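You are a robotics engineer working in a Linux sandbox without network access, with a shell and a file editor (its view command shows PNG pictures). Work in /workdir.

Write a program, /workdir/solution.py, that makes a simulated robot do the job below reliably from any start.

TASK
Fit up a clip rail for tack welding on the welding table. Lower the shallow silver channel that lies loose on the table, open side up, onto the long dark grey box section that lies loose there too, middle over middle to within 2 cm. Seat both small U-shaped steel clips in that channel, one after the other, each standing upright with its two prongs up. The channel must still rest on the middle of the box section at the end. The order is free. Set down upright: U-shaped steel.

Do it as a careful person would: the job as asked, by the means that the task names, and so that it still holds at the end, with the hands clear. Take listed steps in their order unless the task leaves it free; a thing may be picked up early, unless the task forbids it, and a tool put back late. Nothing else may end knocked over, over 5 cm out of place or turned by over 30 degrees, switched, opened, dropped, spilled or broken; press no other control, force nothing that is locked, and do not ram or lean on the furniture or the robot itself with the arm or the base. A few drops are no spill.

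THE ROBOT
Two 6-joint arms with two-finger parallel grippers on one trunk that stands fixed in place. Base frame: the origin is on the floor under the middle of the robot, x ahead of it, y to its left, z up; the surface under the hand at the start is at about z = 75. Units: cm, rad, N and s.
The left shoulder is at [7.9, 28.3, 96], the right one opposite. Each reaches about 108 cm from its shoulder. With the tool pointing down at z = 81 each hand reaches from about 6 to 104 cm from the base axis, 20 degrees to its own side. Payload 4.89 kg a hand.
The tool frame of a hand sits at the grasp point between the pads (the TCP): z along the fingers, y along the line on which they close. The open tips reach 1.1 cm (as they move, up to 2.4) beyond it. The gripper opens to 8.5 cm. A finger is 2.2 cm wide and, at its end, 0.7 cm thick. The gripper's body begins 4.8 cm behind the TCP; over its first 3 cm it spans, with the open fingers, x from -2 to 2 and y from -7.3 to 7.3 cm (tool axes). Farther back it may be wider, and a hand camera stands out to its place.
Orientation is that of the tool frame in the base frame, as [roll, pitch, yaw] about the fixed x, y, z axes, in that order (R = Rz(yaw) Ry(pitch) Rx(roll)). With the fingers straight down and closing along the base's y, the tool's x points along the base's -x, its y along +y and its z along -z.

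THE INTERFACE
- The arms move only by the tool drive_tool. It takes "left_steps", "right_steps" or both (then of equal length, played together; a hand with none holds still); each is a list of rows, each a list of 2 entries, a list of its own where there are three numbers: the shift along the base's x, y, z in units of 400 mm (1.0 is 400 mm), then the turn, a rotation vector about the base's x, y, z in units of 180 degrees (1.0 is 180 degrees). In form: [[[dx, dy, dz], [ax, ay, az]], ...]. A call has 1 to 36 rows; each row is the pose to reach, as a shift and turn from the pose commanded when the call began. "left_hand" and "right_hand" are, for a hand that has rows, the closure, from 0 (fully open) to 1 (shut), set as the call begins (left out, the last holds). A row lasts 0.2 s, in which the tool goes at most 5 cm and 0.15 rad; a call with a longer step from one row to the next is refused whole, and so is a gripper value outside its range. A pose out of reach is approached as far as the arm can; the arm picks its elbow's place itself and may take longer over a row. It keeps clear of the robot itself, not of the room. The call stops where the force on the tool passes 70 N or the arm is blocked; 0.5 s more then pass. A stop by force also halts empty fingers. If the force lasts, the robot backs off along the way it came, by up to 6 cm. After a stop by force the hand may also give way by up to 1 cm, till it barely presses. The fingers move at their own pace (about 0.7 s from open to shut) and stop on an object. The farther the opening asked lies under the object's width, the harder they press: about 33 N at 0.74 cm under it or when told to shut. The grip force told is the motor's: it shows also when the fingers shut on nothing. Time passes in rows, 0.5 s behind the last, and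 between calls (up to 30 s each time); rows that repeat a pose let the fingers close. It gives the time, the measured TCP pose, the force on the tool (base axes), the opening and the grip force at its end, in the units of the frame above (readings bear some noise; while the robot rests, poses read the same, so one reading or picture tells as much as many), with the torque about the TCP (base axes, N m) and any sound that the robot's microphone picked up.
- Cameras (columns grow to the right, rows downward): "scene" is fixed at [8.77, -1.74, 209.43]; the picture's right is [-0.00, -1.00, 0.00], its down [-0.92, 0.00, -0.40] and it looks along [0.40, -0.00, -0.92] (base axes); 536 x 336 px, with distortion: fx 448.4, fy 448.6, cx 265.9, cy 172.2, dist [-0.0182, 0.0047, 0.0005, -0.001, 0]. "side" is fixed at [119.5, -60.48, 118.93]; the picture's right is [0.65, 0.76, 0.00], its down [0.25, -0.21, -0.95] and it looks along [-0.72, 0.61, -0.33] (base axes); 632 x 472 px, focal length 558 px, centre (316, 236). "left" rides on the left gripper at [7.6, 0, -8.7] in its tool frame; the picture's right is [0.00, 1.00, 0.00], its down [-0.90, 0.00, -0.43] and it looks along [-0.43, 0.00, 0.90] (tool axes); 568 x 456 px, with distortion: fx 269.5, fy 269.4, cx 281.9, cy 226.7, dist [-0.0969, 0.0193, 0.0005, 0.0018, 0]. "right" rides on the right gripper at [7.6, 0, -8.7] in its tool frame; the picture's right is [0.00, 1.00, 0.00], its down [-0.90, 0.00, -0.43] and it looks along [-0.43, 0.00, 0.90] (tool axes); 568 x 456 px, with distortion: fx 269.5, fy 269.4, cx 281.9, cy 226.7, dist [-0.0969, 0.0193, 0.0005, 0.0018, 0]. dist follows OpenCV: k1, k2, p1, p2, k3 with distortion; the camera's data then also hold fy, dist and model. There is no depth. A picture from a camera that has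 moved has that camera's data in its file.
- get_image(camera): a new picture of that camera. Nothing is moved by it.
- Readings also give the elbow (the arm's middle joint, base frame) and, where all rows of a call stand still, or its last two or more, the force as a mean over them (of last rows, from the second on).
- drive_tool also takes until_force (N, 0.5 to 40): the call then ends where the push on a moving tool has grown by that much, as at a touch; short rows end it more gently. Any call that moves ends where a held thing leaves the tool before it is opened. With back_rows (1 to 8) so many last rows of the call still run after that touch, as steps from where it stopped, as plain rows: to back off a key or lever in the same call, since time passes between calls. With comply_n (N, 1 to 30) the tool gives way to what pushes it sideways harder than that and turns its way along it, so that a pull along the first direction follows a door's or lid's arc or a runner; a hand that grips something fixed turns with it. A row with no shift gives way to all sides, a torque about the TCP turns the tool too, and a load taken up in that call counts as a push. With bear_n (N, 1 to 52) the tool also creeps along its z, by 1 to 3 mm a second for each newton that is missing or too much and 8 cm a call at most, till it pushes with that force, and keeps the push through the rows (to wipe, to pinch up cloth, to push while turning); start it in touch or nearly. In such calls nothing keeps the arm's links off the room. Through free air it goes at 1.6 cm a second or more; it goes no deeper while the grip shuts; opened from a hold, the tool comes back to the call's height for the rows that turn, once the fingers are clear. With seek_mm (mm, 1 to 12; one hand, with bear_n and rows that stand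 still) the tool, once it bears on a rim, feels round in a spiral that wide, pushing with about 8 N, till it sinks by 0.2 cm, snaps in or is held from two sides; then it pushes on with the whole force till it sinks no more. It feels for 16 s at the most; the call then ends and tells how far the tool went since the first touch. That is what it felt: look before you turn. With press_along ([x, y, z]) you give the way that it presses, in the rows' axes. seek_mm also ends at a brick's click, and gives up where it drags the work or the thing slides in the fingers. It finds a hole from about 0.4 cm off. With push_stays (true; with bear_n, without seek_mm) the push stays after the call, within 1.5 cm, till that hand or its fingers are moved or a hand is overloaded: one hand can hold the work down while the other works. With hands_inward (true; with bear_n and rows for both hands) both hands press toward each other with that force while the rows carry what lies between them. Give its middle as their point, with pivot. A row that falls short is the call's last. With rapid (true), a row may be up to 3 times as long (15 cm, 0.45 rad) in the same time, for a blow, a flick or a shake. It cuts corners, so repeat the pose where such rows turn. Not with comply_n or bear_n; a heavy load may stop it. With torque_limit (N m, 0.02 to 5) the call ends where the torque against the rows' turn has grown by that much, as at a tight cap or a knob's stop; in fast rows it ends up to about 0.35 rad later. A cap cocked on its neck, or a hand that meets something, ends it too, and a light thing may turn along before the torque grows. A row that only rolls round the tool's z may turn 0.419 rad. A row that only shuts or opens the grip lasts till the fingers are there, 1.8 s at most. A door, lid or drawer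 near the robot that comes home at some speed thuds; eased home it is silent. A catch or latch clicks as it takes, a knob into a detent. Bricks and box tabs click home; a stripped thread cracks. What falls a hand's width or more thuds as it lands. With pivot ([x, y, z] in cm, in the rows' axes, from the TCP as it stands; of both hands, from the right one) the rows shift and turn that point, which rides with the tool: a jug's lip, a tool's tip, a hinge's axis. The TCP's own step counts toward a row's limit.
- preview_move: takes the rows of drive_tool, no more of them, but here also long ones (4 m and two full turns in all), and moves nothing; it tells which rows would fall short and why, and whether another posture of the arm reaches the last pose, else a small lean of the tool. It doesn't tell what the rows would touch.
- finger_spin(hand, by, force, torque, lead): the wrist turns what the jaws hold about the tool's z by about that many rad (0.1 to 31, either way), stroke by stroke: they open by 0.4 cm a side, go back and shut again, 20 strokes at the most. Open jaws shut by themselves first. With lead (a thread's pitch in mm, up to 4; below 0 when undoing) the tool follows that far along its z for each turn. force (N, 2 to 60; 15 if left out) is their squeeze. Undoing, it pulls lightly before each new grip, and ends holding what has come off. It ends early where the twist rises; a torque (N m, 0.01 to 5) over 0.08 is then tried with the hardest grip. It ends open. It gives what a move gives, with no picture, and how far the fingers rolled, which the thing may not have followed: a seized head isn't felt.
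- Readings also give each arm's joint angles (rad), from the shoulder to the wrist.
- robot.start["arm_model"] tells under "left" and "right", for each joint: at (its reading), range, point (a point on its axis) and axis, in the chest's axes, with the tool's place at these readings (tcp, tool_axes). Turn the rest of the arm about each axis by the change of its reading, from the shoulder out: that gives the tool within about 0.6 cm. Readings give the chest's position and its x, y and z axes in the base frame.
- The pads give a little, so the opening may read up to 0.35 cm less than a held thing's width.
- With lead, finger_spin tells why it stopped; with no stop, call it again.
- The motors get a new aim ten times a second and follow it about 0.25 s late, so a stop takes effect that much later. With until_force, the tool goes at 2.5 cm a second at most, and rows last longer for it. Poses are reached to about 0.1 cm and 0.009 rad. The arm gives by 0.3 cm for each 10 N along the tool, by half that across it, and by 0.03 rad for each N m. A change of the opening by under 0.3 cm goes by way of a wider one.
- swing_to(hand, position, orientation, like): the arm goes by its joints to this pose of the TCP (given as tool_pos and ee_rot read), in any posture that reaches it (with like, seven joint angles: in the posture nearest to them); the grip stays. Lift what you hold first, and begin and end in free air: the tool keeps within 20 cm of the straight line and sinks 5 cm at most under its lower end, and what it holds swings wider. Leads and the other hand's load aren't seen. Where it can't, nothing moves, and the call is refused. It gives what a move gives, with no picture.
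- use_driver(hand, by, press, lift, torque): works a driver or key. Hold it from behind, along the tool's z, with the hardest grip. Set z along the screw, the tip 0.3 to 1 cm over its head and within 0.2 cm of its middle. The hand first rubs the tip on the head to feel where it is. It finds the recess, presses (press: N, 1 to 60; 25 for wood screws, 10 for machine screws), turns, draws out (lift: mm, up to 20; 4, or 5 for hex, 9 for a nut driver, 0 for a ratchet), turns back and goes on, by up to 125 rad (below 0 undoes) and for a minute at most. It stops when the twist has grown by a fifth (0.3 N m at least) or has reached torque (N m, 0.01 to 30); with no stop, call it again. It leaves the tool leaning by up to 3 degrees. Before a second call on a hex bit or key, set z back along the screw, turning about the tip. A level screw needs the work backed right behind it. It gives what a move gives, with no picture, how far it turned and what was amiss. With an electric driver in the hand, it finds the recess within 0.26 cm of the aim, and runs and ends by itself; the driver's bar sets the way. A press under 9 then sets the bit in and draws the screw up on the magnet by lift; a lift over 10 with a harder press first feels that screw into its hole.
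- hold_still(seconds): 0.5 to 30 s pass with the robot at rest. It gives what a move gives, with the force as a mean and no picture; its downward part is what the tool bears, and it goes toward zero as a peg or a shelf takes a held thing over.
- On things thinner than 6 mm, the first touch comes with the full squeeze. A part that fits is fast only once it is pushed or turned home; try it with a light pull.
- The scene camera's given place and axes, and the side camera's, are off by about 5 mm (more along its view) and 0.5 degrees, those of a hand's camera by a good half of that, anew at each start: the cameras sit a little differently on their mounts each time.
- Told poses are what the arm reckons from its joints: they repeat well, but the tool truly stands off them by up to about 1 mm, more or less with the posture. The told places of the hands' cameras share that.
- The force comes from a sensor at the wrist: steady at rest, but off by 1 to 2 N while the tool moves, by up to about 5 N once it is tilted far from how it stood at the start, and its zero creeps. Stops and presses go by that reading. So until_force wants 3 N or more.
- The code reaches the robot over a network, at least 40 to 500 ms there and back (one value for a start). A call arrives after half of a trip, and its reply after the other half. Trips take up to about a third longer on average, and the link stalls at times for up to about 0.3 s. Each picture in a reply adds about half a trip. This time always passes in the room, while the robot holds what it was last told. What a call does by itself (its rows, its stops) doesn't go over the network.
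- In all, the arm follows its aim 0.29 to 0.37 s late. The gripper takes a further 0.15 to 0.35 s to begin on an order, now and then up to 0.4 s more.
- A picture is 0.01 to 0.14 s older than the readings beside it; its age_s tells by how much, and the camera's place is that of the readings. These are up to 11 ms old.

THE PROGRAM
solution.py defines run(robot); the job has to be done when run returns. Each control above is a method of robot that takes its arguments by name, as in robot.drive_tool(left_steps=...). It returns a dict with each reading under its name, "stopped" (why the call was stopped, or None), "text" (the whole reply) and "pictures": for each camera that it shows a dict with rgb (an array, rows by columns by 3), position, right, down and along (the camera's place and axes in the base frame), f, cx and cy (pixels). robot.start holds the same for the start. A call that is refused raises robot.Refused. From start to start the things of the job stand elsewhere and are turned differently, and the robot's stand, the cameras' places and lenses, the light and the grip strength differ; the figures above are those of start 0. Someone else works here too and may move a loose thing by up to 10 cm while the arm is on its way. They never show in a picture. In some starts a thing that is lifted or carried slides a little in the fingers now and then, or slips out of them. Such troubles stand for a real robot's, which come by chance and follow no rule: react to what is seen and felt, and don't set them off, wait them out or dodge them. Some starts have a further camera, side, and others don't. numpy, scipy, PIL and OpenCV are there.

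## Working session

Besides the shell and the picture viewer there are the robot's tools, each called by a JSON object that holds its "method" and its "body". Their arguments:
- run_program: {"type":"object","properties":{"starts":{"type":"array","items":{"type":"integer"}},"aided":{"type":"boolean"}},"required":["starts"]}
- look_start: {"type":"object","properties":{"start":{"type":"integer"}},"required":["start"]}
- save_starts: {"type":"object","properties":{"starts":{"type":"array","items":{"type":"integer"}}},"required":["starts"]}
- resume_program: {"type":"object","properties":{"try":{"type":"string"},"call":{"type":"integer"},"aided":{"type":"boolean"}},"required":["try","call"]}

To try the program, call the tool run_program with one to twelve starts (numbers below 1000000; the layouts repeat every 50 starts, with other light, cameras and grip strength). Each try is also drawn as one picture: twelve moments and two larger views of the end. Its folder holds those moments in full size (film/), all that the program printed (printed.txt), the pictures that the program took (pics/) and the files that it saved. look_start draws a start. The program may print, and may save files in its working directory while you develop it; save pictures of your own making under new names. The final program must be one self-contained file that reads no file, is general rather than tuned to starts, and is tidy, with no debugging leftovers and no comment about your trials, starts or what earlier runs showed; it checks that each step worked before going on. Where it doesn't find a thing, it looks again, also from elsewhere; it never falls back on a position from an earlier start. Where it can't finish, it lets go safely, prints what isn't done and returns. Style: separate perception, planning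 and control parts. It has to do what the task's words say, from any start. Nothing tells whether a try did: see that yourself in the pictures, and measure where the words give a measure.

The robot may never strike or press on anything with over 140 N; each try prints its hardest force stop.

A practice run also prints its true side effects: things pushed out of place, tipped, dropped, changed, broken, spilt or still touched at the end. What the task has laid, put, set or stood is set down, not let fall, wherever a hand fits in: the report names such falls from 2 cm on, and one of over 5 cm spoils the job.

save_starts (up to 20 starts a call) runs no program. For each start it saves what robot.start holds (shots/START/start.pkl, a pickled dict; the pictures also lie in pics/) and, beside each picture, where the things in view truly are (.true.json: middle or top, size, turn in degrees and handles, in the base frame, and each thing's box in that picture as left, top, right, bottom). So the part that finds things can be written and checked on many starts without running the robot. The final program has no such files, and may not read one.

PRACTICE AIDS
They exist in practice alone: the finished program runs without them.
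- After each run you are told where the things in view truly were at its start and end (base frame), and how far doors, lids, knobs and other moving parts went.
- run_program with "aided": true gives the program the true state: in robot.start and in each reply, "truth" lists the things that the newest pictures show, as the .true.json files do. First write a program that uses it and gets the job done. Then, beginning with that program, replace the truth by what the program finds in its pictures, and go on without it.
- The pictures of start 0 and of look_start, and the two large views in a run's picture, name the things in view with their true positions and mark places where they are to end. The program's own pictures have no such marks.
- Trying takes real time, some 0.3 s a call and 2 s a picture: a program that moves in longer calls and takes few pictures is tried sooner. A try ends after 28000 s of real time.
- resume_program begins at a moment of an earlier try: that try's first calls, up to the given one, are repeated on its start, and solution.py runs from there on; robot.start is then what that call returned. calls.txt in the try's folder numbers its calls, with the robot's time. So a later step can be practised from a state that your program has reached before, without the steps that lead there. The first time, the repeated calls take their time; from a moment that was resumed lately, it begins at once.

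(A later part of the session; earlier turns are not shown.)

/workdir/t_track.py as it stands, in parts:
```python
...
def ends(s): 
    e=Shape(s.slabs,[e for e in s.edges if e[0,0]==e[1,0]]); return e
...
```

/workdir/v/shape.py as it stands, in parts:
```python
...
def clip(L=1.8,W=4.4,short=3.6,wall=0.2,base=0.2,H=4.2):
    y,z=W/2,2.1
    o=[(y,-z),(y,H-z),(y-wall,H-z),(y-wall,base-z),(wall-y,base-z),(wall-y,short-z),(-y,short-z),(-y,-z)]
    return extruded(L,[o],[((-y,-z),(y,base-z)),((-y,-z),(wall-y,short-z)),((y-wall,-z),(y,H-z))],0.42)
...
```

View /workdir/runs/032_start48/film.png

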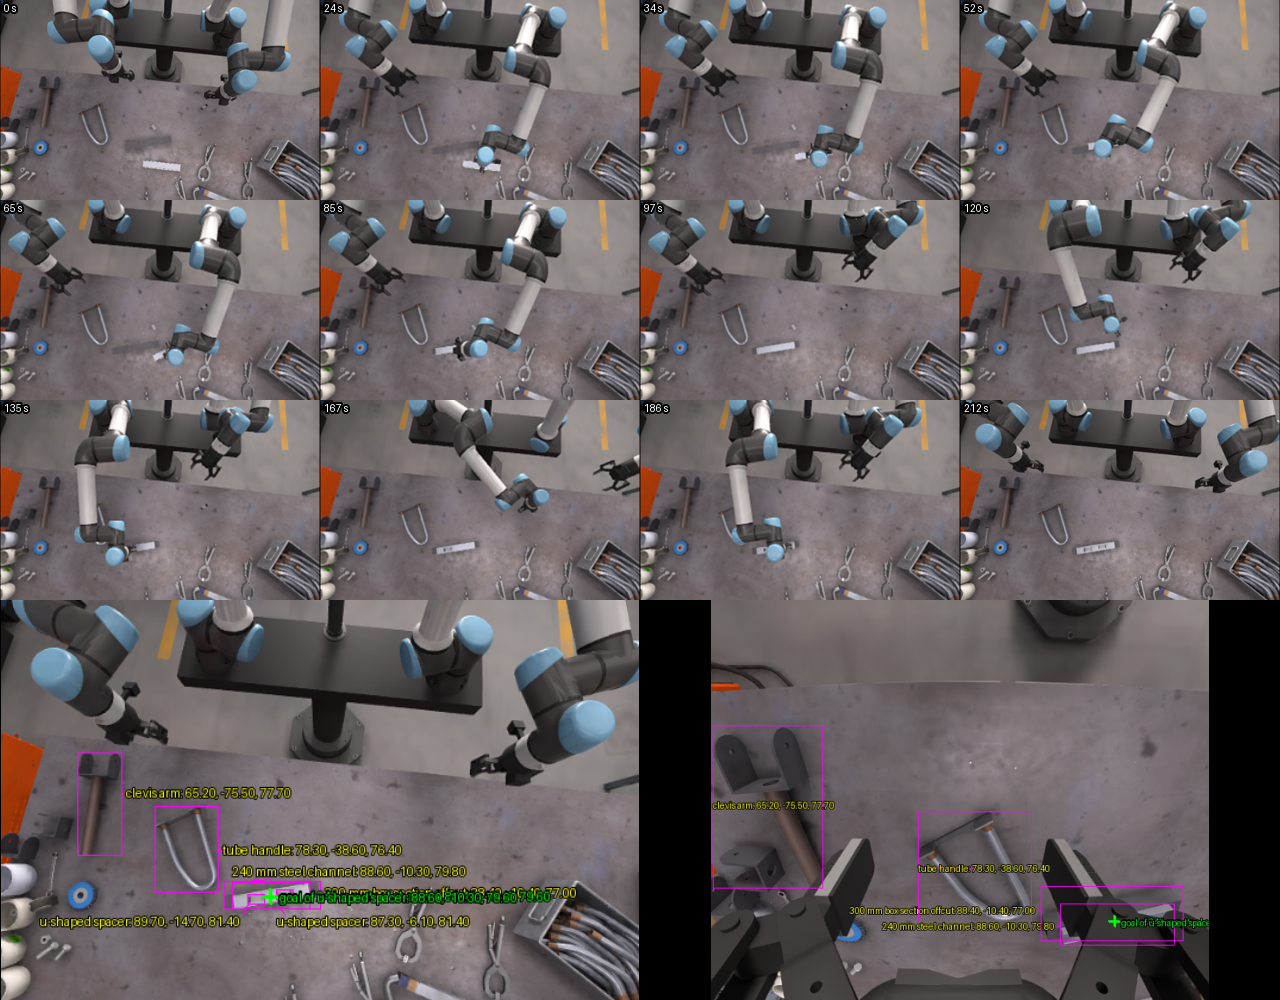

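```bash
cd /workdir && python3 - <<'E'
import glob,cv2,numpy as np
ims=[]
for d in sorted(glob.glob('runs/031*')+glob.glob('runs/032*')):
    f=sorted(glob.glob(d+'/pics/*.png'))[-2]
    im=cv2.imread(f)[::-1,::-1][130:300,140:430]
    im=cv2.resize(im,None,fx=1.6,fy=1.6,interpolation=cv2.INTER_CUBIC)
    cv2.putText(im,d[-2:],(5,22),0,0.8,(0,255,255),2); ims.append(im)
ims+=[ims[0]*0]*2
cv2.imwrite('v/ends.png',np.vstack([np.hstack(ims[i:i+4]) for i in range(0,16,4)]))
E
cat runs/032_start48/calls.txt | head -62 | tr '\n' ';'; ls runs/032_start48/pics/*.png | xargs -n1 basename | tr '\n' ' '; ls runs/032_start48/film
```

```text
1 1.7 s drive_tool;2 1.8 s get_image;3 1.9 s get_image;4 3.9 s drive_tool;5 4.0 s get_image;6 4.1 s get_image;7 6.2 s drive_tool;8 6.3 s get_image;9 6.4 s get_image;10 17.5 s drive_tool;11 21.4 s drive_tool;12 21.5 s get_image;13 23.7 s drive_tool;14 23.8 s get_image;15 25.3 s drive_tool;16 26.8 s drive_tool;17 28.2 s drive_tool;18 29.3 s drive_tool;19 31.2 s drive_tool;20 32.3 s drive_tool;21 34.4 s drive_tool;22 35.7 s drive_tool;23 37.2 s drive_tool;24 39.5 s drive_tool;25 39.6 s get_image;26 41.7 s drive_tool;27 41.7 s get_image;28 43.3 s drive_tool;29 44.9 s drive_tool;30 47.0 s drive_tool;31 48.3 s drive_tool;32 52.2 s drive_tool;33 52.3 s get_image;34 52.4 s get_image;35 54.5 s drive_tool;36 55.6 s drive_tool;37 58.3 s drive_tool;38 59.4 s drive_tool;39 65.0 s drive_tool;40 66.3 s drive_tool;41 67.7 s drive_tool;42 70.3 s drive_tool;43 70.4 s get_image;44 72.5 s drive_tool;45 72.5 s get_image;46 74.0 s drive_tool;47 76.1 s drive_tool;48 78.2 s drive_tool;49 80.1 s drive_tool;50 84.6 s drive_tool;51 84.7 s get_image;52 84.8 s get_image;53 86.5 s drive_tool;54 89.5 s drive_tool;55 90.8 s drive_tool;56 92.3 s drive_tool;57 97.1 s drive_tool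;58 100.4 s drive_tool;59 100.5 s get_image;60 103.4 s drive_tool;61 103.5 s get_image;62 106.5 s drive_tool;000_left.png 000_right.png 000_scene.png 000_side.png 002_left.png 003_right.png 005_left.png 006_right.png 009_left.png 010_right.png 014_left.png 017_left.png 031_left.png 033_left.png 041_left.png 042_right.png 054_left.png 056_left.png 064_left.png 065_right.png 074_right.png 077_right.png 079_right.png 083_right.png 085_right.png 094_left.png 095_right.png 104_right.png 106_right.png 108_right.png 112_right.png 114_right.png 124_left.png 125_right.png 132_right.png 134_right.png 137_right.png 00_0s.png
01_24s.png
02_34s.png
03_52s.png
04_65s.png
05_85s.png
06_97s.png
07_120s.png
08_135s.png
09_167s.png
10_186s.png
11_212s.png
```

View /workdir/v/ends.png

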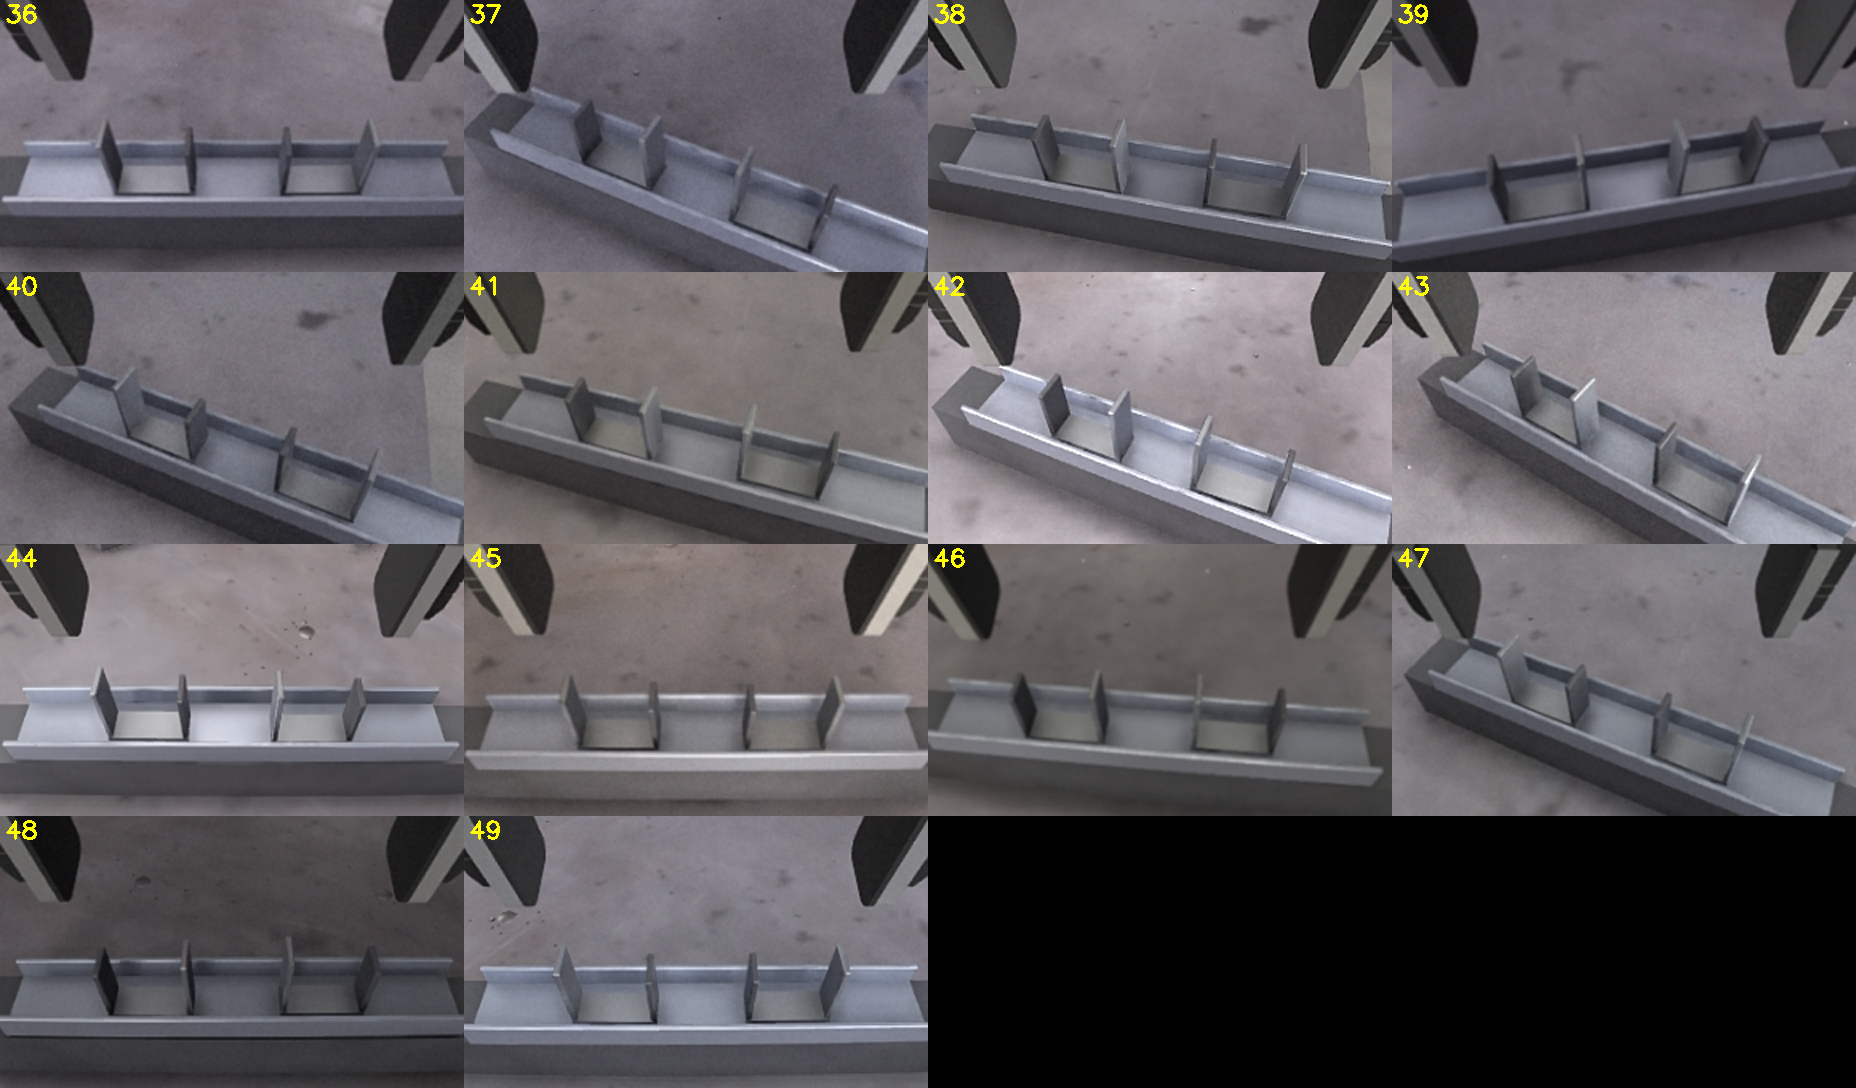

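```bash
cd /workdir && python3 - <<'E'
import glob,cv2,numpy as np
d='runs/032_start48/'
top=[]
for f in ('00_0s','01_24s','02_34s','03_52s','04_65s'):
    im=cv2.imread(d+'film/'+f+'.png'); h,w=im.shape[:2]
    im=cv2.resize(im[int(.52*h):int(.95*h),int(.3*w):int(.65*w)],(380,300),interpolation=cv2.INTER_CUBIC)
    cv2.putText(im,f,(5,22),0,0.7,(0,255,255),2); cv2.line(im,(100,0),(100,300),(0,255,0),1); top.append(im)
bot=[]
for f in ('014_left','031_left','033_left','041_left','042_right'):
    im=cv2.resize(cv2.imread(d+'pics/'+f+'.png')[::-1,::-1],(380,300),interpolation=cv2.INTER_AREA)
    im=np.clip(im*1.5,0,255).astype(np.uint8); cv2.putText(im,f,(5,22),0,0.7,(0,255,255),2); bot.append(im)
cv2.imwrite('v/s48.png',np.vstack([np.hstack(top),np.hstack(bot)]))
E
cmp solution.py runs/032_start49/solution.py && cmp solution.py runs/031_start36/solution.py && echo same; cat runs/03[12]*/printed.txt | sort | uniq -c; grep -l slipped runs/03[12]*/printed.txt | wc -l; grep -l "not where" runs/03[12]*/printed.txt | wc -l
```

```text
same
      6 Looking again: the channel is not where it was.
      2 Looking again: the channel slipped out of the fingers.
      1 Looking again: the clip is not where it was.
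      7 Looking again: the clip slipped out of the fingers.
     14 The clip rail is fitted up.
5
7
```

View /workdir/v/s48.png

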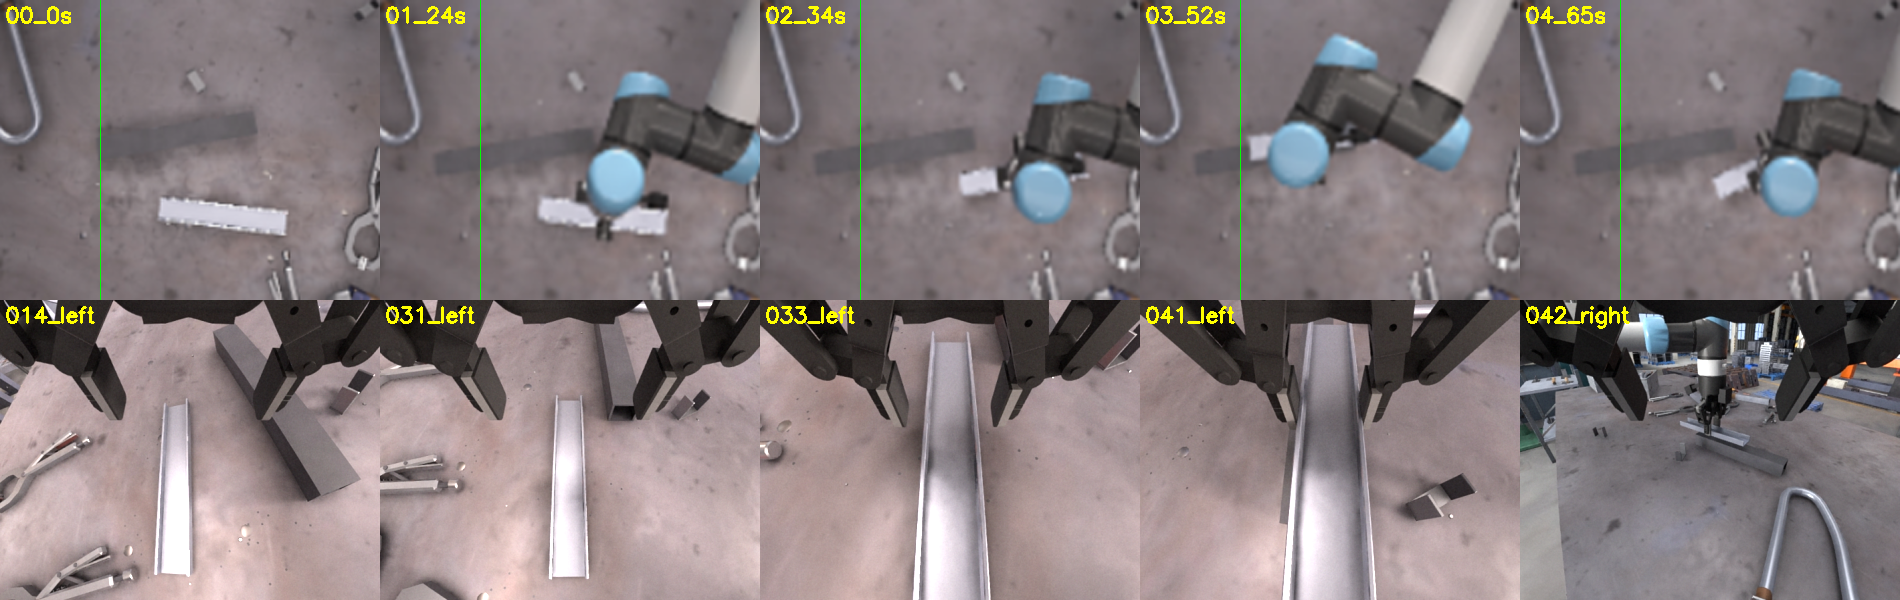

